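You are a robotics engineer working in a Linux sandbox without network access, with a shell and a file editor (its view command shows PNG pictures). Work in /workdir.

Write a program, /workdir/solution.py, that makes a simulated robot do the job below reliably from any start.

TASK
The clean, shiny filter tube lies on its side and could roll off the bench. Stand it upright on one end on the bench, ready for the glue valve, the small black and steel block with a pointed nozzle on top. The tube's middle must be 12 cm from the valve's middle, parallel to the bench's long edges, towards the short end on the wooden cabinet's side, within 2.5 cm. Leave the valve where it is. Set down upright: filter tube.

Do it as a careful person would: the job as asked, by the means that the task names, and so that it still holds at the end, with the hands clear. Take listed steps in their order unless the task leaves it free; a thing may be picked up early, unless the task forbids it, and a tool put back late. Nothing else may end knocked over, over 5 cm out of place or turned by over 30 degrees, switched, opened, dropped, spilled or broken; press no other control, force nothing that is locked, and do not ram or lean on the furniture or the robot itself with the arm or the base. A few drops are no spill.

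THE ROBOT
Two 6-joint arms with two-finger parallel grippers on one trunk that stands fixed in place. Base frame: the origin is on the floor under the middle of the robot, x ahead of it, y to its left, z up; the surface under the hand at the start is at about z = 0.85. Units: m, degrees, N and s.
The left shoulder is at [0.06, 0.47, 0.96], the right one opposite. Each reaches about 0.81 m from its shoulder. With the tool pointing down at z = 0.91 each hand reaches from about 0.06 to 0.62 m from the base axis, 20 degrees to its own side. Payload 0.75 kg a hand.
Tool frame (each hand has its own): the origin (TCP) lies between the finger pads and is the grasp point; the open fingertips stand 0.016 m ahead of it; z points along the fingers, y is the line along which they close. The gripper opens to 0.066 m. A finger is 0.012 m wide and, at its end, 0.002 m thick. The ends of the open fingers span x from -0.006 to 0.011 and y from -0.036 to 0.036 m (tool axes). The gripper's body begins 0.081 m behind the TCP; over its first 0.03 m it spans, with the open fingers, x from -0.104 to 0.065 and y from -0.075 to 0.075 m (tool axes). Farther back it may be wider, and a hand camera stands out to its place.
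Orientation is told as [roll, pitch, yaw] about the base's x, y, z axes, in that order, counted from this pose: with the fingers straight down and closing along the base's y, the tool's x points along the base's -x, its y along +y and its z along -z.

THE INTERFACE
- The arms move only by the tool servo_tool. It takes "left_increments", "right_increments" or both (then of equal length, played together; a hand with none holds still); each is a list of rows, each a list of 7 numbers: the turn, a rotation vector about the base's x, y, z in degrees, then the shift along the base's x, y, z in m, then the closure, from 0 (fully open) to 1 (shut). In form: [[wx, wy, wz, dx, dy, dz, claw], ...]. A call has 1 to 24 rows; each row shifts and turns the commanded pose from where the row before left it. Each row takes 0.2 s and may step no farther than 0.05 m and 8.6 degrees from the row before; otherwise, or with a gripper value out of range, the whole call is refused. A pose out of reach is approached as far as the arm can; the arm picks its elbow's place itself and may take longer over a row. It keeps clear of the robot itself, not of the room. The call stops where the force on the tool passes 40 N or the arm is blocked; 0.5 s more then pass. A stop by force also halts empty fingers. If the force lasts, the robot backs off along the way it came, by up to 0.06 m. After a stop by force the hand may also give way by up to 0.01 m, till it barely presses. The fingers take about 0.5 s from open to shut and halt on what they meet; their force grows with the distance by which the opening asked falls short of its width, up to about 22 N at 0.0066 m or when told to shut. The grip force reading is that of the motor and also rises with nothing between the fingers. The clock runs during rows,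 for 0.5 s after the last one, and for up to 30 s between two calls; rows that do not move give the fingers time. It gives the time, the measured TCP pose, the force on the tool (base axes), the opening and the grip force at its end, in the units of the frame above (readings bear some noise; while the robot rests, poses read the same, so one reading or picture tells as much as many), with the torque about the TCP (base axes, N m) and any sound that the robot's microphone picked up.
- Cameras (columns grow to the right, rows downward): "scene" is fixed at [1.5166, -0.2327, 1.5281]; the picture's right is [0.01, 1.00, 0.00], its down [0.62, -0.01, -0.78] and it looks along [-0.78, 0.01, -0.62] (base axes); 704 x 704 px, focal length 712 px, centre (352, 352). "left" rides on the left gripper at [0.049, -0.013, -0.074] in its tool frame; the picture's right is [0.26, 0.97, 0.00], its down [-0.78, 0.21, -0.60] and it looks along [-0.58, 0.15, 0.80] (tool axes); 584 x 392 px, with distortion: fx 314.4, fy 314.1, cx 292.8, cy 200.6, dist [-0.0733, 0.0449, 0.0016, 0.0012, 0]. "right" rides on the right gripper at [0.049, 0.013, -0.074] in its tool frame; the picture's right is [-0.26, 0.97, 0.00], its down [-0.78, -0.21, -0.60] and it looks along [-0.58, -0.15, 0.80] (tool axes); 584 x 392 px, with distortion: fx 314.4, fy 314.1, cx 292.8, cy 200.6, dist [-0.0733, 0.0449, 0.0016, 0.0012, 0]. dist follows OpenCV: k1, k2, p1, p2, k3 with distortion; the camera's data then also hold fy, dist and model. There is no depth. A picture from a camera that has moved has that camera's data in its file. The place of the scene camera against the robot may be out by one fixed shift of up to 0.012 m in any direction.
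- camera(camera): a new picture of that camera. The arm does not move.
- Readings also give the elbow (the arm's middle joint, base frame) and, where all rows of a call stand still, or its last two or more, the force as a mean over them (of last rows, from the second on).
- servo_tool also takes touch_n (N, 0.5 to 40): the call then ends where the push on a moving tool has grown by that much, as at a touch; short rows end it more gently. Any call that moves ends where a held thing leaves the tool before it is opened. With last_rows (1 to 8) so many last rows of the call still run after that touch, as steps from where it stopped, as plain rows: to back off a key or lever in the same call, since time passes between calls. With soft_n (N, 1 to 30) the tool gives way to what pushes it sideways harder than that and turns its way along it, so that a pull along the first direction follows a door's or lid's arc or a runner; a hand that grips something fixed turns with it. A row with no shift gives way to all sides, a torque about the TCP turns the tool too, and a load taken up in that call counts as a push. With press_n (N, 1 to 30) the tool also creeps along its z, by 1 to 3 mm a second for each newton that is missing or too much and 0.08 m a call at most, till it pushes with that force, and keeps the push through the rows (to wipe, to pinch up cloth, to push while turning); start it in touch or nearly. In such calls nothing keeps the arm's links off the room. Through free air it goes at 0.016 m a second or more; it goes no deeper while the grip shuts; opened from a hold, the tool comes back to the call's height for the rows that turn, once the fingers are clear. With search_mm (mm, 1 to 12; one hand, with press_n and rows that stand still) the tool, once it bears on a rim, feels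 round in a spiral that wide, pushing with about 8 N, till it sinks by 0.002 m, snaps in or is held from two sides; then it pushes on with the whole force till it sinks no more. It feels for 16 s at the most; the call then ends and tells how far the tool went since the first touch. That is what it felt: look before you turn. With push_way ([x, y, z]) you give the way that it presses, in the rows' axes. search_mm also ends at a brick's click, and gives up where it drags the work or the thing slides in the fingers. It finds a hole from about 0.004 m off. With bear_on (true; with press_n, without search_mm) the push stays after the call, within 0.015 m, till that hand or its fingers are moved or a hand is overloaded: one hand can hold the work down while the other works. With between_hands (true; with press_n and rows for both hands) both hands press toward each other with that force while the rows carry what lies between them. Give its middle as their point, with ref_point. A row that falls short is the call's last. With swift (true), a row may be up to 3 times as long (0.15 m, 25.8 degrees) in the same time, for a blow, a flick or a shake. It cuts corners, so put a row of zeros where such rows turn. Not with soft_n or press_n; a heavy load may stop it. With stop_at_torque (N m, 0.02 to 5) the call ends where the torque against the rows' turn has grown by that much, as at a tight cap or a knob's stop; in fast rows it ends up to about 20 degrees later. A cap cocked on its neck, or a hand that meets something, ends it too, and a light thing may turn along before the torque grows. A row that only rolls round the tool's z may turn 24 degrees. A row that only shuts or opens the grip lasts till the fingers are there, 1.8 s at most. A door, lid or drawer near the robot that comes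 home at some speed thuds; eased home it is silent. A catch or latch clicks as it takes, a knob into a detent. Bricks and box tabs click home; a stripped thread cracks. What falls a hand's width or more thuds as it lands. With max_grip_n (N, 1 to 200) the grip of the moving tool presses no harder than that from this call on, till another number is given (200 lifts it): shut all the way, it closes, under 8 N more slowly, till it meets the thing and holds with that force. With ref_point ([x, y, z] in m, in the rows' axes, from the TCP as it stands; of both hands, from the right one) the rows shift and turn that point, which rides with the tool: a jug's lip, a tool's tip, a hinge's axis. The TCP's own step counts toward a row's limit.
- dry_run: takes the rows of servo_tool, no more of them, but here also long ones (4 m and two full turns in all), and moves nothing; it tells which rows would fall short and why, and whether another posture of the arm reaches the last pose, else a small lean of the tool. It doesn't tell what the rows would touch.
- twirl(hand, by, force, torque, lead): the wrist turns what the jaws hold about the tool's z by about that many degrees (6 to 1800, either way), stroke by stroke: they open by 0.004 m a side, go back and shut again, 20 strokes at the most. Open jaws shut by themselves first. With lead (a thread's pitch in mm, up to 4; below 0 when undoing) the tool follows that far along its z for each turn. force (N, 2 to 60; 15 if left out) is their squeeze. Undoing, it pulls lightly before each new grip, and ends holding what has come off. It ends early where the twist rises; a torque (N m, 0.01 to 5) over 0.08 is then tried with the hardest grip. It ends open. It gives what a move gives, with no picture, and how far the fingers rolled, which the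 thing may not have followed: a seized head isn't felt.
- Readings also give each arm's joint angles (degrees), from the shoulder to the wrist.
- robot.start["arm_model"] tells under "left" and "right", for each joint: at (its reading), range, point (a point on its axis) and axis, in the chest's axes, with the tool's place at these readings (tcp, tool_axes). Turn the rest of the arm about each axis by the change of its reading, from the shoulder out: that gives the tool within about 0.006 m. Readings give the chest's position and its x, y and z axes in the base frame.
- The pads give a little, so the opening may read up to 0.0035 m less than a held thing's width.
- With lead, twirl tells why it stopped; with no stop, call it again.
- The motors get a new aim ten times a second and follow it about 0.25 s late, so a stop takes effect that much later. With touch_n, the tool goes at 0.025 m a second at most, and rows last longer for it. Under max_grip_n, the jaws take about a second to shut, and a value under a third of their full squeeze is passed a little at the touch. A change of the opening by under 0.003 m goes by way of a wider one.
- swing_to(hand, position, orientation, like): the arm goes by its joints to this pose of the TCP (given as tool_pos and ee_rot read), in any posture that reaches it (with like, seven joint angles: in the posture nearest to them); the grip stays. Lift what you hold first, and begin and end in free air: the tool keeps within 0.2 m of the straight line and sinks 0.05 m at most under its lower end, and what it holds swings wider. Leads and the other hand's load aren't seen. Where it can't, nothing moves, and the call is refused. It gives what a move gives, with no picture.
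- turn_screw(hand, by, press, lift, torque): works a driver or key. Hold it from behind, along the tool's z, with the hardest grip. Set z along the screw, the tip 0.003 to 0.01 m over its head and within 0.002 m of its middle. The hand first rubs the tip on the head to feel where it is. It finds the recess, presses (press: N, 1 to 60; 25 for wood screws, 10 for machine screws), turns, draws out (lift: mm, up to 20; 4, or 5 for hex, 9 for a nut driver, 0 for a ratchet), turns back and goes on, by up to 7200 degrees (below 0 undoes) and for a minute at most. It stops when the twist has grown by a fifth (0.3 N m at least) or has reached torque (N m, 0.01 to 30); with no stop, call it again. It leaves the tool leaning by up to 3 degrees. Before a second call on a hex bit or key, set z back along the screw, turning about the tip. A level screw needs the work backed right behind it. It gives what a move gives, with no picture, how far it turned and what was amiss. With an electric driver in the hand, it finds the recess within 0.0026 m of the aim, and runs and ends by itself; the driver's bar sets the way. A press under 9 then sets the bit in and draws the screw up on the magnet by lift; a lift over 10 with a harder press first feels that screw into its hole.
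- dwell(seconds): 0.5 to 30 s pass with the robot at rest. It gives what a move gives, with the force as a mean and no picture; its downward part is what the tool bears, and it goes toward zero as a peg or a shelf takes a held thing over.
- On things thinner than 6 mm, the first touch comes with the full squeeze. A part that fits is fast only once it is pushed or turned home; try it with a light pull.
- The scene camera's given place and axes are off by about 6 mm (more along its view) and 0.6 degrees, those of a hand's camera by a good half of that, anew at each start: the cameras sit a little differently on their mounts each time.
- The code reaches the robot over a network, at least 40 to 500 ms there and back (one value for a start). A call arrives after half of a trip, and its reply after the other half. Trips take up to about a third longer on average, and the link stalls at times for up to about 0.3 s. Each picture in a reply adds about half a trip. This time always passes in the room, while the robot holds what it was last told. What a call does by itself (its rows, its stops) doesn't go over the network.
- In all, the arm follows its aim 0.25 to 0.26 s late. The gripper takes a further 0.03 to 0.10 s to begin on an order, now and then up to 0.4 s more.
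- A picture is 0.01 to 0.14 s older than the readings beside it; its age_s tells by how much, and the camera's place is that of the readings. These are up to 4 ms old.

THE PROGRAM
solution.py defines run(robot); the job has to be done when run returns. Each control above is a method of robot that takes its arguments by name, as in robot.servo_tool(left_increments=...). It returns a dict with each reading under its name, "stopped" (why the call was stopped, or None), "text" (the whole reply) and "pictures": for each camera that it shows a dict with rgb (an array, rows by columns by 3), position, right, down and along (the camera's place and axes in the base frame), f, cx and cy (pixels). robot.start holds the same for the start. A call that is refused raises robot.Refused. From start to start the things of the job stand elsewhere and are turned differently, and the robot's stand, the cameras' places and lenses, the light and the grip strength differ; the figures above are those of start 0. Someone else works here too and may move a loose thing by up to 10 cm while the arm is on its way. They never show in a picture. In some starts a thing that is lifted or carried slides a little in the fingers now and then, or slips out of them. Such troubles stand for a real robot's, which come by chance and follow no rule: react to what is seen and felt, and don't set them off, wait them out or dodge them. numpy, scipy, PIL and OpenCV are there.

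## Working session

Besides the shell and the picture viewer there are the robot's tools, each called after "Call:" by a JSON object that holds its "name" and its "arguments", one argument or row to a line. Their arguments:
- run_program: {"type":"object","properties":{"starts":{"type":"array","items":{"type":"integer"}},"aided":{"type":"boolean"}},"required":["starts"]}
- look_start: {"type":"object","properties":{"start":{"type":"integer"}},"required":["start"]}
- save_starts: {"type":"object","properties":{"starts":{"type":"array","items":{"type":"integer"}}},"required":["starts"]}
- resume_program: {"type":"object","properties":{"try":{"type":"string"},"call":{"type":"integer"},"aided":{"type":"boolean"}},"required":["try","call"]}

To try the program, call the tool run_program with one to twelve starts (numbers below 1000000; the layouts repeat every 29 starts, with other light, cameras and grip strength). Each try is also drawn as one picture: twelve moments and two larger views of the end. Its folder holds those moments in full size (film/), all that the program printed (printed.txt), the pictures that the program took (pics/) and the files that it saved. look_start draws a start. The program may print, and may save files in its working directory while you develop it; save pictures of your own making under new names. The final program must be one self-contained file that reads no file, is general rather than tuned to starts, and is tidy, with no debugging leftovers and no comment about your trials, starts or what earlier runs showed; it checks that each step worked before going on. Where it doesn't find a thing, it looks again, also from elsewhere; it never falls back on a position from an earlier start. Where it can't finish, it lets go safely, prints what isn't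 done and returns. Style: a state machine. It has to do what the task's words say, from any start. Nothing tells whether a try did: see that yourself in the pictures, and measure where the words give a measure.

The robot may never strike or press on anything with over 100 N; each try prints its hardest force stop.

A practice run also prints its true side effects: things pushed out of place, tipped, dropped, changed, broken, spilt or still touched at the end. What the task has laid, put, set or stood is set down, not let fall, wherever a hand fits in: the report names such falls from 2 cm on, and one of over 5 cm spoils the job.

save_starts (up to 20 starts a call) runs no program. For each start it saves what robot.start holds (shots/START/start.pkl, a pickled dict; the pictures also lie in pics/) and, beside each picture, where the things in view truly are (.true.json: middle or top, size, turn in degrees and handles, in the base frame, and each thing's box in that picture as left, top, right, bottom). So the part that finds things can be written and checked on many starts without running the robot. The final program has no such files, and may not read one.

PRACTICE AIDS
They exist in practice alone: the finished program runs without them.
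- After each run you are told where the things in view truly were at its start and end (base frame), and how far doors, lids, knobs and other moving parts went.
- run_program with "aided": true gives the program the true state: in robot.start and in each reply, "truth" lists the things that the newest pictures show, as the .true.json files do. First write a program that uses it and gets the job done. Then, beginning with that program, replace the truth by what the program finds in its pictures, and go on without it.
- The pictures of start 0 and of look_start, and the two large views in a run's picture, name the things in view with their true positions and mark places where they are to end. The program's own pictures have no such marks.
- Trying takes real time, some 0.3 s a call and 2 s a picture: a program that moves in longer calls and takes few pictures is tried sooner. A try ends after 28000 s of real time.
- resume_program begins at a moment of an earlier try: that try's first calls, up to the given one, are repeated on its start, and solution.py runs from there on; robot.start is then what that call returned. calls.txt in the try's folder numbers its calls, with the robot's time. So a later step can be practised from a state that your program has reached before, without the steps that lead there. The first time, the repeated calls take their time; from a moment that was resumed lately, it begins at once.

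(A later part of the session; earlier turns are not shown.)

Call:
{"name": "run_program", "arguments": {
  "starts": [1022,1023,1024,1025,1026,1027,1028,1029,1030,1031],
  "aided": false
}}

```text
start 1022: the program ran to its end; ended at 82 s after 81 calls; force stops 0; side effects: none; picture: runs/029_start1022/film.png
truly, at the start (base frame, m): filter screen middle [0.493, 0.12, 0.864], turned -90.0 degrees; bench middle top [0.85, -0.13, 0.85], turned -90.0 degrees; glue valve nozzle middle [0.621, -0.052, 0.935], turned -90.0 degrees; glue valve middle [0.621, -0.051, 0.886], turned -90.0 degrees
truly, at the end (base frame, m): filter screen middle [0.624, 0.067, 0.907], turned 42.0 degrees; bench middle top [0.85, -0.13, 0.85], turned -90.0 degrees
truly, parts that move: discs drawer slides from 0 (shut) to 190 (open) mm: 0 at the start, 0 to 0 on the way, 0 at the end; seals drawer slides from 0 (shut) to 190 (open) mm: 0 at the start, 0 to 0 on the way, 0 at the end; needle case lid turns from 0 (shut) to 170 (open) degrees: -0 at the start, -0 to -0 on the way, -0 at the end; needles drawer slides from 0 (shut) to 190 (open) mm: 0 at the start, 0 to 0 on the way, 0 at the end; needle case lid turns from 0 (shut) to 170 (open) degrees: -0 at the start, -0 to -0 on the way, -0 at the end; needle case lid turns from 0 (shut) to 170 (open) degrees: -0 at the start, -0 to -0 on the way, -0 at the end; returns drawer slides from 0 (shut) to 190 (open) mm: 0 at the start, 0 to 0 on the way, 0 at the end; nozzle case lid turns from 0 (shut) to 170 (open) degrees: -0 at the start, -0 to -0 on the way, -0 at the end
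Done: the filter tube stands 6 mm from its place beside the valve.

start 1023: the program ran to its end; ended at 96 s after 82 calls; force stops 0; side effects: none; picture: runs/029_start1023/film.png
truly, at the start (base frame, m): filter screen middle [0.443, 0.17, 0.864], turned -90.0 degrees; bench middle top [0.8, -0.08, 0.85], turned -90.0 degrees; glue valve nozzle middle [0.483, -0.022, 0.935], turned -90.0 degrees; glue valve middle [0.483, -0.021, 0.886], turned -90.0 degrees
truly, at the end (base frame, m): filter screen middle [0.493, 0.091, 0.907], turned 0.0 degrees; bench middle top [0.8, -0.08, 0.85], turned -90.0 degrees; parts scale tare button middle [0.524, -0.55, 0.869], slid to -0.0 (shut 0.0, open 0.002)
truly, parts that move: parts scale tare button slides from 0 (shut) to 2 (open) mm: -0 at the start, -0 to -0 on the way, -0 at the end; discs drawer slides from 0 (shut) to 190 (open) mm: 0 at the start, 0 to 0 on the way, 0 at the end; seals drawer slides from 0 (shut) to 190 (open) mm: 0 at the start, 0 to 0 on the way, 0 at the end; needle case lid turns from 0 (shut) to 170 (open) degrees: -0 at the start, -0 to -0 on the way, -0 at the end; needle case lid turns from 0 (shut) to 170 (open) degrees: -0 at the start, -0 to -0 on the way, -0 at the end; needle case lid turns from 0 (shut) to 170 (open) degrees: -0 at the start, -0 to -0 on the way, -0 at the end; nozzle case lid turns from 0 (shut) to 170 (open) degrees: -0 at the start, -0 to -0 on the way, -0 at the end
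Done: the filter tube stands 9 mm from its place beside the valve.

start 1024: the program ran to its end; ended at 74 s after 77 calls; force stops 0; side effects: none; picture: runs/029_start1024/film.png
truly, at the start (base frame, m): filter screen middle [0.443, 0.17, 0.864], turned -90.0 degrees; bench middle top [0.8, -0.08, 0.85], turned -90.0 degrees; glue valve nozzle middle [0.505, -0.165, 0.935], turned -90.0 degrees; glue valve middle [0.505, -0.164, 0.886], turned -90.0 degrees
truly, at the end (base frame, m): filter screen middle [0.513, -0.052, 0.907], turned 23.0 degrees; bench middle top [0.8, -0.08, 0.85], turned -90.0 degrees; glue valve nozzle middle [0.505, -0.165, 0.935], turned -90.0 degrees; glue valve middle [0.505, -0.164, 0.886], turned -90.0 degrees; parts scale tare button middle [0.524, -0.55, 0.869], slid to -0.0 (shut 0.0, open 0.002); parts scale middle [0.61, -0.495, 0.859], turned -90.0 degrees
truly, parts that move: parts scale tare button slides from 0 (shut) to 2 (open) mm: -0 at the start, -0 to -0 on the way, -0 at the end; discs drawer slides from 0 (shut) to 190 (open) mm: 0 at the start, 0 to 0 on the way, 0 at the end; seals drawer slides from 0 (shut) to 190 (open) mm: 0 at the start, 0 to 0 on the way, 0 at the end; needle case lid turns from 0 (shut) to 170 (open) degrees: -0 at the start, -0 to -0 on the way, -0 at the end; needle case lid turns from 0 (shut) to 170 (open) degrees: -0 at the start, -0 to -0 on the way, -0 at the end; needle case lid turns from 0 (shut) to 170 (open) degrees: -0 at the start, -0 to -0 on the way, -0 at the end; needle case lid turns from 0 (shut) to 170 (open) degrees: -0 at the start, -0 to -0 on the way, -0 at the end; nozzle case lid turns from 0 (shut) to 170 (open) degrees: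 -0 at the start, -0 to -0 on the way, -0 at the end
Done: the filter tube stands 8 mm from its place beside the valve.

start 1025: the program ran to its end; ended at 184 s after 161 calls; force stops 0; side effects: none; picture: runs/029_start1025/film.png
truly, at the start (base frame, m): filter screen middle [0.493, 0.12, 0.864], turned -90.0 degrees; bench middle top [0.85, -0.13, 0.85], turned -90.0 degrees; glue valve nozzle middle [0.579, -0.288, 0.935], turned -90.0 degrees; glue valve middle [0.579, -0.287, 0.886], turned -90.0 degrees
truly, at the end (base frame, m): filter screen middle [0.58, -0.167, 0.907], turned -136.0 degrees; bench middle top [0.85, -0.13, 0.85], turned -90.0 degrees; glue valve nozzle middle [0.579, -0.288, 0.935], turned -90.0 degrees; glue valve middle [0.579, -0.287, 0.886], turned -90.0 degrees
truly, parts that move: discs drawer slides from 0 (shut) to 190 (open) mm: 0 at the start, 0 to 0 on the way, 0 at the end; seals drawer slides from 0 (shut) to 190 (open) mm: 0 at the start, 0 to 0 on the way, 0 at the end; needle case lid turns from 0 (shut) to 170 (open) degrees: -0 at the start, -0 to -0 on the way, -0 at the end; needle case lid turns from 0 (shut) to 170 (open) degrees: -0 at the start, -0 to -0 on the way, -0 at the end; needle case lid turns from 0 (shut) to 170 (open) degrees: -0 at the start, -0 to -0 on the way, -0 at the end; needle case lid turns from 0 (shut) to 170 (open) degrees: -0 at the start, -0 to -0 on the way, -0 at the end; nozzle case lid turns from 0 (shut) to 170 (open) degrees: -0 at the start, -0 to -0 on the way, -0 at the end; nozzle case lid turns from 0 (shut) to 170 (open) degrees: -0 at the start, -0 to -0 on the way, -0 at the end
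Setback: the right arm was stopped: stopped in row 8 (right hand): the held thing left the tool; the commanded pose is now the measured one.
Setback: the tube slid in the fingers.
Done: the filter tube stands 2 mm from its place beside the valve.

start 1026: the program ran to its end; ended at 162 s after 128 calls; force stops 0; side effects: none; picture: runs/029_start1026/film.png
truly, at the start (base frame, m): filter screen middle [0.443, 0.12, 0.864], turned -90.0 degrees; bench middle top [0.8, -0.13, 0.85], turned -90.0 degrees; glue valve nozzle middle [0.615, -0.241, 0.935], turned -90.0 degrees; glue valve middle [0.615, -0.24, 0.886], turned -90.0 degrees
truly, at the end (base frame, m): filter screen middle [0.615, -0.12, 0.907], turned 108.0 degrees; bench middle top [0.8, -0.13, 0.85], turned -90.0 degrees; glue valve nozzle middle [0.615, -0.241, 0.935], turned -90.0 degrees; parts scale tare button middle [0.524, -0.6, 0.869], slid to -0.0 (shut 0.0, open 0.002)
truly, parts that move: parts scale tare button slides from 0 (shut) to 2 (open) mm: -0 at the start, -0 to -0 on the way, -0 at the end; discs drawer slides from 0 (shut) to 190 (open) mm: 0 at the start, 0 to 0 on the way, 0 at the end; seals drawer slides from 0 (shut) to 190 (open) mm: 0 at the start, 0 to 0 on the way, 0 at the end; needle case lid turns from 0 (shut) to 170 (open) degrees: -0 at the start, -0 to -0 on the way, -0 at the end; needle case lid turns from 0 (shut) to 170 (open) degrees: -0 at the start, -0 to -0 on the way, -0 at the end; needle case lid turns from 0 (shut) to 170 (open) degrees: -0 at the start, -0 to -0 on the way, -0 at the end; needle case lid turns from 0 (shut) to 170 (open) degrees: -0 at the start, -0 to -0 on the way, -0 at the end; nozzle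 case lid turns from 0 (shut) to 170 (open) degrees: -0 at the start, -0 to -0 on the way, -0 at the end
Done: the filter tube stands 3 mm from its place beside the valve.

start 1027: the program ran to its end; ended at 81 s after 77 calls; force stops 0; side effects: none; picture: runs/029_start1027/film.png
truly, at the start (base frame, m): filter screen middle [0.443, 0.12, 0.864], turned -90.0 degrees; bench middle top [0.8, -0.13, 0.85], turned -90.0 degrees; glue valve nozzle middle [0.583, -0.113, 0.935], turned -90.0 degrees; glue valve middle [0.583, -0.112, 0.886], turned -90.0 degrees
truly, at the end (base frame, m): filter screen middle [0.59, 0.003, 0.907], turned 53.0 degrees; bench middle top [0.8, -0.13, 0.85], turned -90.0 degrees; parts scale tare button middle [0.524, -0.6, 0.869], slid to -0.0 (shut 0.0, open 0.002)
truly, parts that move: parts scale tare button slides from 0 (shut) to 2 (open) mm: -0 at the start, -0 to -0 on the way, -0 at the end; discs drawer slides from 0 (shut) to 190 (open) mm: 0 at the start, 0 to 0 on the way, 0 at the end; seals drawer slides from 0 (shut) to 190 (open) mm: 0 at the start, 0 to 0 on the way, 0 at the end; needle case lid turns from 0 (shut) to 170 (open) degrees: -0 at the start, -0 to -0 on the way, -0 at the end; needles drawer slides from 0 (shut) to 190 (open) mm: 0 at the start, 0 to 0 on the way, 0 at the end; needle case lid turns from 0 (shut) to 170 (open) degrees: -0 at the start, -0 to -0 on the way, -0 at the end; needle case lid turns from 0 (shut) to 170 (open) degrees: -0 at the start, -0 to -0 on the way, -0 at the end; nozzle case lid turns from 0 (shut) to 170 (open) degrees: -0 at the start, -0 to -0 on the way, -0 at the end
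Done: the filter tube stands 10 mm from its place beside the valve.

start 1028: the program ran to its end; ended at 164 s after 129 calls; force stops 0; side effects: none; picture: runs/029_start1028/film.png
truly, at the start (base frame, m): filter screen middle [0.443, 0.12, 0.864], turned -90.0 degrees; bench middle top [0.8, -0.13, 0.85], turned -90.0 degrees; glue valve nozzle middle [0.505, -0.048, 0.935], turned -90.0 degrees; glue valve middle [0.505, -0.047, 0.886], turned -90.0 degrees
truly, at the end (base frame, m): filter screen middle [0.508, 0.065, 0.907], turned 92.0 degrees; bench middle top [0.8, -0.13, 0.85], turned -90.0 degrees; parts scale tare button middle [0.524, -0.6, 0.869], slid to -0.0 (shut 0.0, open 0.002); glue valve nozzle middle [0.505, -0.048, 0.935], turned -90.0 degrees
truly, parts that move: parts scale tare button slides from 0 (shut) to 2 (open) mm: -0 at the start, -0 to -0 on the way, -0 at the end; needle case lid turns from 0 (shut) to 170 (open) degrees: -0 at the start, -0 to -0 on the way, -0 at the end; discs drawer slides from 0 (shut) to 190 (open) mm: 0 at the start, 0 to 0 on the way, 0 at the end; seals drawer slides from 0 (shut) to 190 (open) mm: 0 at the start, 0 to 0 on the way, 0 at the end; needles drawer slides from 0 (shut) to 190 (open) mm: 0 at the start, 0 to 0 on the way, 0 at the end; needle case lid turns from 0 (shut) to 170 (open) degrees: -0 at the start, -0 to -0 on the way, -0 at the end; needle case lid turns from 0 (shut) to 170 (open) degrees: -0 at the start, -0 to -0 on the way, -0 at the end; nozzle case lid turns from 0 (shut) to 170 (open) degrees: -0 at the start, -0 to -0 on the way, -0 at the end
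Done: the filter tube stands 6 mm from its place beside the valve.

start 1029: the program ran to its end; ended at 122 s after 123 calls; force stops 0; side effects: none; picture: runs/029_start1029/film.png
truly, at the start (base frame, m): filter screen middle [0.443, 0.12, 0.864], turned -90.0 degrees; bench middle top [0.8, -0.13, 0.85], turned -90.0 degrees; glue valve nozzle middle [0.625, -0.202, 0.935], turned -90.0 degrees; glue valve middle [0.625, -0.201, 0.886], turned -90.0 degrees
truly, at the end (base frame, m): filter screen middle [0.628, -0.081, 0.907], turned 171.0 degrees; bench middle top [0.8, -0.13, 0.85], turned -90.0 degrees; parts scale tare button middle [0.524, -0.6, 0.869], slid to -0.0 (shut 0.0, open 0.002)
truly, parts that move: parts scale tare button slides from 0 (shut) to 2 (open) mm: -0 at the start, -0 to -0 on the way, -0 at the end; discs drawer slides from 0 (shut) to 190 (open) mm: 0 at the start, 0 to 0 on the way, 0 at the end; seals drawer slides from 0 (shut) to 190 (open) mm: 0 at the start, 0 to 0 on the way, 0 at the end; needle case lid turns from 0 (shut) to 170 (open) degrees: -0 at the start, -0 to -0 on the way, -0 at the end; needles drawer slides from 0 (shut) to 190 (open) mm: 0 at the start, 0 to 0 on the way, 0 at the end; needle case lid turns from 0 (shut) to 170 (open) degrees: -0 at the start, -0 to -0 on the way, -0 at the end; needle case lid turns from 0 (shut) to 170 (open) degrees: -0 at the start, -0 to -0 on the way, -0 at the end; needle case lid turns from 0 (shut) to 170 (open) degrees: -0 at the start, -0 to -0 on the way, -0 at the end
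Done: the filter tube stands 5 mm from its place beside the valve.

start 1030: the program ran to its end; ended at 179 s after 123 calls; force stops 0; side effects: none; picture: runs/029_start1030/film.png
truly, at the start (base frame, m): filter screen middle [0.443, 0.12, 0.864], turned -90.0 degrees; bench middle top [0.8, -0.13, 0.85], turned -90.0 degrees; glue valve nozzle middle [0.545, -0.258, 0.935], turned -90.0 degrees; glue valve middle [0.545, -0.257, 0.886], turned -90.0 degrees
truly, at the end (base frame, m): filter screen middle [0.55, -0.137, 0.907], turned 98.0 degrees; bench middle top [0.8, -0.13, 0.85], turned -90.0 degrees; glue valve nozzle middle [0.545, -0.258, 0.935], turned -90.0 degrees; glue valve middle [0.545, -0.257, 0.886], turned -90.0 degrees; parts scale tare button middle [0.524, -0.6, 0.869], slid to -0.0 (shut 0.0, open 0.002)
truly, parts that move: parts scale tare button slides from 0 (shut) to 2 (open) mm: -0 at the start, -0 to -0 on the way, -0 at the end; needle case lid turns from 0 (shut) to 170 (open) degrees: -0 at the start, -0 to -0 on the way, -0 at the end; needle case lid turns from 0 (shut) to 170 (open) degrees: -0 at the start, -0 to -0 on the way, -0 at the end; needle case lid turns from 0 (shut) to 170 (open) degrees: -0 at the start, -0 to -0 on the way, -0 at the end; needle case lid turns from 0 (shut) to 170 (open) degrees: -0 at the start, -0 to -0 on the way, -0 at the end; nozzle case lid turns from 0 (shut) to 170 (open) degrees: -0 at the start, -0 to -0 on the way, -0 at the end
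Done: the filter tube stands 3 mm from its place beside the valve.

start 1031: the program ran to its end; ended at 60 s after 44 calls; force stops 0; side effects: none; picture: runs/029_start1031/film.png
truly, at the start (base frame, m): filter screen middle [0.443, 0.12, 0.864], turned -90.0 degrees; bench middle top [0.8, -0.13, 0.85], turned -90.0 degrees; glue valve nozzle middle [0.589, -0.126, 0.935], turned -90.0 degrees; glue valve middle [0.589, -0.125, 0.886], turned -90.0 degrees
truly, at the end (base frame, m): filter screen middle [0.594, -0.003, 0.907], turned 52.0 degrees; bench middle top [0.8, -0.13, 0.85], turned -90.0 degrees; parts scale tare button middle [0.524, -0.6, 0.869], slid to -0.0 (shut 0.0, open 0.002)
truly, parts that move: parts scale tare button slides from 0 (shut) to 2 (open) mm: -0 at the start, -0 to -0 on the way, -0 at the end; discs drawer slides from 0 (shut) to 190 (open) mm: 0 at the start, 0 to 0 on the way, 0 at the end; seals drawer slides from 0 (shut) to 190 (open) mm: 0 at the start, 0 to 0 on the way, 0 at the end; needle case lid turns from 0 (shut) to 170 (open) degrees: -0 at the start, -0 to -0 on the way, -0 at the end; needle case lid turns from 0 (shut) to 170 (open) degrees: -0 at the start, -0 to -0 on the way, -0 at the end; needle case lid turns from 0 (shut) to 170 (open) degrees: -0 at the start, -0 to -0 on the way, -0 at the end; nozzle case lid turns from 0 (shut) to 170 (open) degrees: -0 at the start, -0 to -0 on the way, -0 at the end
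Setback: the tube slid in the fingers.
Done: the filter tube stands 7 mm from its place beside the valve.
```

Call:
{"name": "run_program", "arguments": {
  "starts": [1032,1033,1034,1035,1036,1037,1038,1039,1040],
  "aided": false
}}

```text
start 1032: the program ran to its end; ended at 99 s after 89 calls; force stops 0; side effects: none; picture: runs/030_start1032/film.png
truly, at the start (base frame, m): filter screen middle [0.493, 0.17, 0.864], turned -90.0 degrees; bench middle top [0.85, -0.08, 0.85], turned -90.0 degrees; glue valve nozzle middle [0.606, -0.159, 0.935], turned -90.0 degrees; glue valve middle [0.606, -0.158, 0.886], turned -90.0 degrees
truly, at the end (base frame, m): filter screen middle [0.607, -0.035, 0.907], turned 96.0 degrees; bench middle top [0.85, -0.08, 0.85], turned -90.0 degrees; parts scale tare button middle [0.574, -0.55, 0.869], slid to -0.0 (shut 0.0, open 0.002)
truly, parts that move: parts scale tare button slides from 0 (shut) to 2 (open) mm: -0 at the start, -0 to -0 on the way, -0 at the end; discs drawer slides from 0 (shut) to 190 (open) mm: 0 at the start, 0 to 0 on the way, 0 at the end; seals drawer slides from 0 (shut) to 190 (open) mm: 0 at the start, 0 to 0 on the way, 0 at the end; screens drawer slides from 0 (shut) to 190 (open) mm: 0 at the start, 0 to 0 on the way, 0 at the end; needles drawer slides from 0 (shut) to 190 (open) mm: 0 at the start, 0 to 0 on the way, 0 at the end; needle case lid turns from 0 (shut) to 170 (open) degrees: -0 at the start, -0 to -0 on the way, -0 at the end; needle case lid turns from 0 (shut) to 170 (open) degrees: -0 at the start, -0 to -0 on the way, -0 at the end; needle case lid turns from 0 (shut) to 170 (open) degrees: -0 at the start, -0 to -0 on the way,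 -0 at the end
Done: the filter tube stands 2 mm from its place beside the valve.

start 1033: the program ran to its end; ended at 76 s after 76 calls; force stops 0; side effects: none; picture: runs/030_start1033/film.png
truly, at the start (base frame, m): filter screen middle [0.443, 0.07, 0.864], turned -90.0 degrees; bench middle top [0.8, -0.18, 0.85], turned -90.0 degrees; glue valve nozzle middle [0.518, -0.194, 0.935], turned -90.0 degrees; glue valve middle [0.518, -0.193, 0.886], turned -90.0 degrees
truly, at the end (base frame, m): filter screen middle [0.521, -0.08, 0.907], turned 23.0 degrees; bench middle top [0.8, -0.18, 0.85], turned -90.0 degrees; glue valve nozzle middle [0.518, -0.194, 0.935], turned -90.0 degrees; glue valve middle [0.518, -0.193, 0.886], turned -90.0 degrees
truly, parts that move: discs drawer slides from 0 (shut) to 190 (open) mm: 0 at the start, 0 to 0 on the way, 0 at the end; seals drawer slides from 0 (shut) to 190 (open) mm: 0 at the start, 0 to 0 on the way, 0 at the end; needle case lid turns from 0 (shut) to 170 (open) degrees: -0 at the start, -0 to -0 on the way, -0 at the end; needles drawer slides from 0 (shut) to 190 (open) mm: 0 at the start, 0 to 0 on the way, 0 at the end; needle case lid turns from 0 (shut) to 170 (open) degrees: -0 at the start, -0 to -0 on the way, -0 at the end; needle case lid turns from 0 (shut) to 170 (open) degrees: -0 at the start, -0 to -0 on the way, -0 at the end; needle case lid turns from 0 (shut) to 170 (open) degrees: -0 at the start, -0 to -0 on the way, -0 at the end; nozzle case lid turns from 0 (shut) to 170 (open) degrees: -0 at the start, -0 to -0 on the way, -0 at the end
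Done: the filter tube stands 8 mm from its place beside the valve.

start 1034: the program ran to its end; ended at 65 s after 45 calls; force stops 0; side effects: none; picture: runs/030_start1034/film.png
truly, at the start (base frame, m): filter screen middle [0.443, 0.07, 0.864], turned -90.0 degrees; bench middle top [0.8, -0.18, 0.85], turned -90.0 degrees; glue valve nozzle middle [0.485, -0.222, 0.935], turned -90.0 degrees; glue valve middle [0.485, -0.221, 0.886], turned -90.0 degrees
truly, at the end (base frame, m): filter screen middle [0.48, -0.101, 0.907], turned 19.0 degrees; bench middle top [0.8, -0.18, 0.85], turned -90.0 degrees; glue valve nozzle middle [0.485, -0.222, 0.935], turned -90.0 degrees; glue valve middle [0.485, -0.221, 0.886], turned -90.0 degrees
truly, parts that move: discs drawer slides from 0 (shut) to 190 (open) mm: 0 at the start, 0 to 0 on the way, 0 at the end; seals drawer slides from 0 (shut) to 190 (open) mm: 0 at the start, 0 to 0 on the way, 0 at the end; needle case lid turns from 0 (shut) to 170 (open) degrees: -0 at the start, -0 to -0 on the way, -0 at the end; needle case lid turns from 0 (shut) to 170 (open) degrees: -0 at the start, -0 to -0 on the way, -0 at the end; needle case lid turns from 0 (shut) to 170 (open) degrees: -0 at the start, -0 to -0 on the way, -0 at the end; needle case lid turns from 0 (shut) to 170 (open) degrees: -0 at the start, -0 to -0 on the way, -0 at the end; nozzle case lid turns from 0 (shut) to 170 (open) degrees: -0 at the start, -0 to -0 on the way, -0 at the end
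Done: the filter tube stands 6 mm from its place beside the valve.

start 1035: the program ran to its end; ended at 72 s after 73 calls; force stops 0; side effects: none; picture: runs/030_start1035/film.png
truly, at the start (base frame, m): filter screen middle [0.443, 0.12, 0.864], turned -90.0 degrees; bench middle top [0.8, -0.13, 0.85], turned -90.0 degrees; glue valve nozzle middle [0.475, -0.094, 0.935], turned -90.0 degrees; glue valve middle [0.475, -0.093, 0.886], turned -90.0 degrees
truly, at the end (base frame, m): filter screen middle [0.484, 0.023, 0.907], turned 16.0 degrees; bench middle top [0.8, -0.13, 0.85], turned -90.0 degrees; glue valve nozzle middle [0.475, -0.094, 0.935], turned -90.0 degrees; glue valve middle [0.475, -0.093, 0.886], turned -90.0 degrees; parts scale tare button middle [0.524, -0.6, 0.869], slid to -0.0 (shut 0.0, open 0.002)
truly, parts that move: parts scale tare button slides from 0 (shut) to 2 (open) mm: -0 at the start, -0 to -0 on the way, -0 at the end; discs drawer slides from 0 (shut) to 190 (open) mm: 0 at the start, 0 to 0 on the way, 0 at the end; seals drawer slides from 0 (shut) to 190 (open) mm: 0 at the start, 0 to 0 on the way, 0 at the end; needle case lid turns from 0 (shut) to 170 (open) degrees: -0 at the start, -0 to -0 on the way, -0 at the end; needle case lid turns from 0 (shut) to 170 (open) degrees: -0 at the start, -0 to -0 on the way, -0 at the end; needle case lid turns from 0 (shut) to 170 (open) degrees: -0 at the start, -0 to -0 on the way, -0 at the end; nozzle case lid turns from 0 (shut) to 170 (open) degrees: -0 at the start, -0 to -0 on the way, -0 at the end; needle case lid turns from 0 (shut) to 170 (open) degrees: -0 at the start, -0 to -0 on the way, -0 at the end
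Done: the filter tube stands 5 mm from its place beside the valve.

start 1036: the program ran to its end; ended at 70 s after 68 calls; force stops 0; side effects: none; picture: runs/030_start1036/film.png
truly, at the start (base frame, m): filter screen middle [0.443, 0.17, 0.864], turned -90.0 degrees; bench middle top [0.8, -0.08, 0.85], turned -90.0 degrees; glue valve nozzle middle [0.471, -0.047, 0.935], turned -90.0 degrees; glue valve middle [0.471, -0.046, 0.886], turned -90.0 degrees
truly, at the end (base frame, m): filter screen middle [0.479, 0.07, 0.907], turned 6.0 degrees; bench middle top [0.8, -0.08, 0.85], turned -90.0 degrees; parts scale tare button middle [0.524, -0.55, 0.869], slid to -0.0 (shut 0.0, open 0.002); glue valve nozzle middle [0.471, -0.047, 0.935], turned -90.0 degrees; glue valve middle [0.471, -0.046, 0.886], turned -90.0 degrees
truly, parts that move: parts scale tare button slides from 0 (shut) to 2 (open) mm: -0 at the start, -0 to -0 on the way, -0 at the end; discs drawer slides from 0 (shut) to 190 (open) mm: 0 at the start, 0 to 0 on the way, 0 at the end; seals drawer slides from 0 (shut) to 190 (open) mm: 0 at the start, 0 to 0 on the way, 0 at the end; needle case lid turns from 0 (shut) to 170 (open) degrees: -0 at the start, -0 to -0 on the way, -0 at the end; needles drawer slides from 0 (shut) to 190 (open) mm: 0 at the start, 0 to 0 on the way, 0 at the end; needle case lid turns from 0 (shut) to 170 (open) degrees: -0 at the start, -0 to -0 on the way, -0 at the end; needle case lid turns from 0 (shut) to 170 (open) degrees: -0 at the start, -0 to -0 on the way, -0 at the end; nozzle case lid turns from 0 (shut) to 170 (open) degrees: -0 at the start, -0 to -0 on the way, -0 at the end
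Done: the filter tube stands 6 mm from its place beside the valve.

start 1037: the program ran to its end; ended at 138 s after 119 calls; force stops 0; side effects: none; picture: runs/030_start1037/film.png
truly, at the start (base frame, m): filter screen middle [0.443, 0.17, 0.864], turned -90.0 degrees; bench middle top [0.8, -0.08, 0.85], turned -90.0 degrees; glue valve nozzle middle [0.606, -0.232, 0.935], turned -90.0 degrees; glue valve middle [0.606, -0.231, 0.886], turned -90.0 degrees
truly, at the end (base frame, m): filter screen middle [0.604, -0.115, 0.907], turned -76.0 degrees; bench middle top [0.8, -0.08, 0.85], turned -90.0 degrees; parts scale tare button middle [0.524, -0.55, 0.869], slid to -0.0 (shut 0.0, open 0.002); glue valve nozzle middle [0.606, -0.232, 0.935], turned -90.0 degrees
truly, parts that move: parts scale tare button slides from 0 (shut) to 2 (open) mm: -0 at the start, -0 to -0 on the way, -0 at the end; discs drawer slides from 0 (shut) to 190 (open) mm: 0 at the start, 0 to 0 on the way, 0 at the end; seals drawer slides from 0 (shut) to 190 (open) mm: 0 at the start, 0 to 0 on the way, 0 at the end; needle case lid turns from 0 (shut) to 170 (open) degrees: -0 at the start, -0 to -0 on the way, -0 at the end; needle case lid turns from 0 (shut) to 170 (open) degrees: -0 at the start, -0 to -0 on the way, -0 at the end; needle case lid turns from 0 (shut) to 170 (open) degrees: -0 at the start, -0 to -0 on the way, -0 at the end; needle case lid turns from 0 (shut) to 170 (open) degrees: -0 at the start, -0 to -0 on the way, -0 at the end; nozzle case lid turns from 0 (shut) to 170 (open) degrees: -0 at the start, -0 to -0 on the way, -0 at the end
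Setback: the tube slid in the fingers.
Setback: the left arm was stopped: stopped in row 8 (left hand): the held thing left the tool; the commanded pose is now the measured one.
Setback: the tube slid in the fingers.
Done: the filter tube stands 3 mm from its place beside the valve.

start 1038: the program ran to its end; ended at 1618 s after 1252 calls; force stops 0; side effects: none; picture: runs/030_start1038/film.png
truly, at the start (base frame, m): filter screen middle [0.443, 0.17, 0.864], turned -90.0 degrees; bench middle top [0.8, -0.08, 0.85], turned -90.0 degrees; glue valve nozzle middle [0.576, -0.053, 0.935], turned -90.0 degrees; glue valve middle [0.576, -0.052, 0.886], turned -90.0 degrees
truly, at the end (base frame, m): filter screen middle [0.618, 0.03, 0.907], turned -66.0 degrees; bench middle top [0.8, -0.08, 0.85], turned -90.0 degrees; parts scale tare button middle [0.524, -0.55, 0.869], slid to -0.0 (shut 0.0, open 0.002)
truly, parts that move: parts scale tare button slides from 0 (shut) to 2 (open) mm: -0 at the start, -0 to -0 on the way, -0 at the end; discs drawer slides from 0 (shut) to 190 (open) mm: 0 at the start, 0 to 0 on the way, 0 at the end; seals drawer slides from 0 (shut) to 190 (open) mm: 0 at the start, 0 to 0 on the way, 0 at the end; needles drawer slides from 0 (shut) to 190 (open) mm: 0 at the start, 0 to 0 on the way, 0 at the end; returns drawer slides from 0 (shut) to 190 (open) mm: 0 at the start, 0 to 0 on the way, 0 at the end; screens drawer slides from 0 (shut) to 190 (open) mm: 0 at the start, 0 to 0 on the way, 0 at the end; needle case lid turns from 0 (shut) to 170 (open) degrees: -0 at the start, -0 to -0 on the way, -0 at the end; needle case lid turns from 0 (shut) to 170 (open) degrees: -0 at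 the start, -0 to -0 on the way, -0 at the end
Setback: not found: filter tube.
Not done: the filter tube is not known to stand at its place beside the valve (the tube could not be gripped and placed in many attempts).

start 1039: the program ran to its end; ended at 88 s after 73 calls; force stops 0; side effects: none; picture: runs/030_start1039/film.png
truly, at the start (base frame, m): filter screen middle [0.443, 0.17, 0.864], turned -90.0 degrees; bench middle top [0.8, -0.08, 0.85], turned -90.0 degrees; glue valve nozzle middle [0.545, -0.123, 0.935], turned -90.0 degrees; glue valve middle [0.545, -0.122, 0.886], turned -90.0 degrees
truly, at the end (base frame, m): filter screen middle [0.551, -0.006, 0.907], turned 28.0 degrees; bench middle top [0.8, -0.08, 0.85], turned -90.0 degrees; parts scale tare button middle [0.524, -0.55, 0.869], slid to -0.0 (shut 0.0, open 0.002); glue valve nozzle middle [0.545, -0.123, 0.935], turned -90.0 degrees; glue valve middle [0.545, -0.122, 0.886], turned -90.0 degrees
truly, parts that move: parts scale tare button slides from 0 (shut) to 2 (open) mm: -0 at the start, -0 to -0 on the way, -0 at the end; discs drawer slides from 0 (shut) to 190 (open) mm: 0 at the start, 0 to 0 on the way, 0 at the end; seals drawer slides from 0 (shut) to 190 (open) mm: 0 at the start, 0 to 0 on the way, 0 at the end; needle case lid turns from 0 (shut) to 170 (open) degrees: -0 at the start, -0 to -0 on the way, -0 at the end; needles drawer slides from 0 (shut) to 190 (open) mm: 0 at the start, 0 to 0 on the way, 0 at the end; needle case lid turns from 0 (shut) to 170 (open) degrees: -0 at the start, -0 to -0 on the way, -0 at the end; needle case lid turns from 0 (shut) to 170 (open) degrees: -0 at the start, -0 to -0 on the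 way, -0 at the end; needle case lid turns from 0 (shut) to 170 (open) degrees: -0 at the start, -0 to -0 on the way, -0 at the end
Done: the filter tube stands 7 mm from its place beside the valve.

start 1040: the program ran to its end; ended at 147 s after 142 calls; force stops 0; side effects: none; picture: runs/030_start1040/film.png
truly, at the start (base frame, m): filter screen middle [0.443, 0.12, 0.864], turned -90.0 degrees; bench middle top [0.8, -0.13, 0.85], turned -90.0 degrees; glue valve nozzle middle [0.625, -0.25, 0.935], turned -90.0 degrees; glue valve middle [0.625, -0.249, 0.886], turned -90.0 degrees
truly, at the end (base frame, m): filter screen middle [0.624, -0.127, 0.907], turned 100.0 degrees; bench middle top [0.8, -0.13, 0.85], turned -90.0 degrees; parts scale tare button middle [0.524, -0.6, 0.869], slid to -0.0 (shut 0.0, open 0.002); glue valve nozzle middle [0.625, -0.25, 0.935], turned -90.0 degrees
truly, parts that move: parts scale tare button slides from 0 (shut) to 2 (open) mm: -0 at the start, -0 to -0 on the way, -0 at the end; discs drawer slides from 0 (shut) to 190 (open) mm: 0 at the start, 0 to 0 on the way, 0 at the end; seals drawer slides from 0 (shut) to 190 (open) mm: 0 at the start, 0 to 0 on the way, 0 at the end; needle case lid turns from 0 (shut) to 170 (open) degrees: -0 at the start, -0 to -0 on the way, -0 at the end; needles drawer slides from 0 (shut) to 190 (open) mm: 0 at the start, 0 to 0 on the way, 0 at the end; needle case lid turns from 0 (shut) to 170 (open) degrees: -0 at the start, -0 to -0 on the way, -0 at the end; needle case lid turns from 0 (shut) to 170 (open) degrees: -0 at the start, -0 to -0 on the way, -0 at the end; needle case lid turns from 0 (shut) to 170 (open) degrees: -0 at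 the start, -0 to -0 on the way, -0 at the end
Done: the filter tube stands 2 mm from its place beside the valve.
```

```bash
cd /workdir && ls runs/030_start1038 && cat runs/030_start1038/printed.txt | head -30 && head -60 runs/030_start1038/calls.txt && ls runs/030_start1038/pics | wc -l
```

```text
calls.txt
film
film.png
pics
printed.txt
solution.py
Setback: not found: filter tube.
Not done: the filter tube is not known to stand at its place beside the valve (the tube could not be gripped and placed in many attempts).
1 0.1 s camera
2 3.6 s servo_tool
3 4.4 s servo_tool
4 5.3 s servo_tool
5 9.1 s servo_tool
6 9.2 s camera
7 9.9 s camera
8 13.4 s servo_tool
9 13.5 s camera
10 15.5 s servo_tool
11 15.6 s camera
12 19.2 s servo_tool
13 22.4 s servo_tool
14 22.4 s camera
15 24.5 s servo_tool
16 24.5 s camera
17 28.2 s servo_tool
18 35.8 s servo_tool
19 35.8 s camera
20 36.5 s camera
21 38.8 s servo_tool
22 38.9 s camera
23 39.6 s camera
24 45.8 s servo_tool
25 46.9 s servo_tool
26 47.0 s camera
27 47.7 s camera
28 49.6 s servo_tool
29 49.6 s camera
30 50.4 s camera
31 52.0 s servo_tool
32 52.1 s camera
33 53.3 s servo_tool
34 54.1 s servo_tool
35 54.8 s servo_tool
36 55.6 s servo_tool
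37 56.4 s servo_tool
38 57.1 s servo_tool
39 58.3 s servo_tool
40 59.3 s servo_tool
41 60.1 s servo_tool
42 60.1 s camera
43 66.0 s servo_tool
44 66.1 s camera
45 69.0 s servo_tool
46 69.1 s camera
47 70.4 s servo_tool
48 71.2 s servo_tool
49 71.9 s servo_tool
50 72.7 s servo_tool
51 73.5 s servo_tool
52 74.3 s servo_tool
53 75.0 s servo_tool
54 75.8 s servo_tool
55 76.6 s servo_tool
56 77.4 s servo_tool
57 78.1 s servo_tool
58 78.9 s servo_tool
59 79.7 s servo_tool
60 80.5 s servo_tool
598
```

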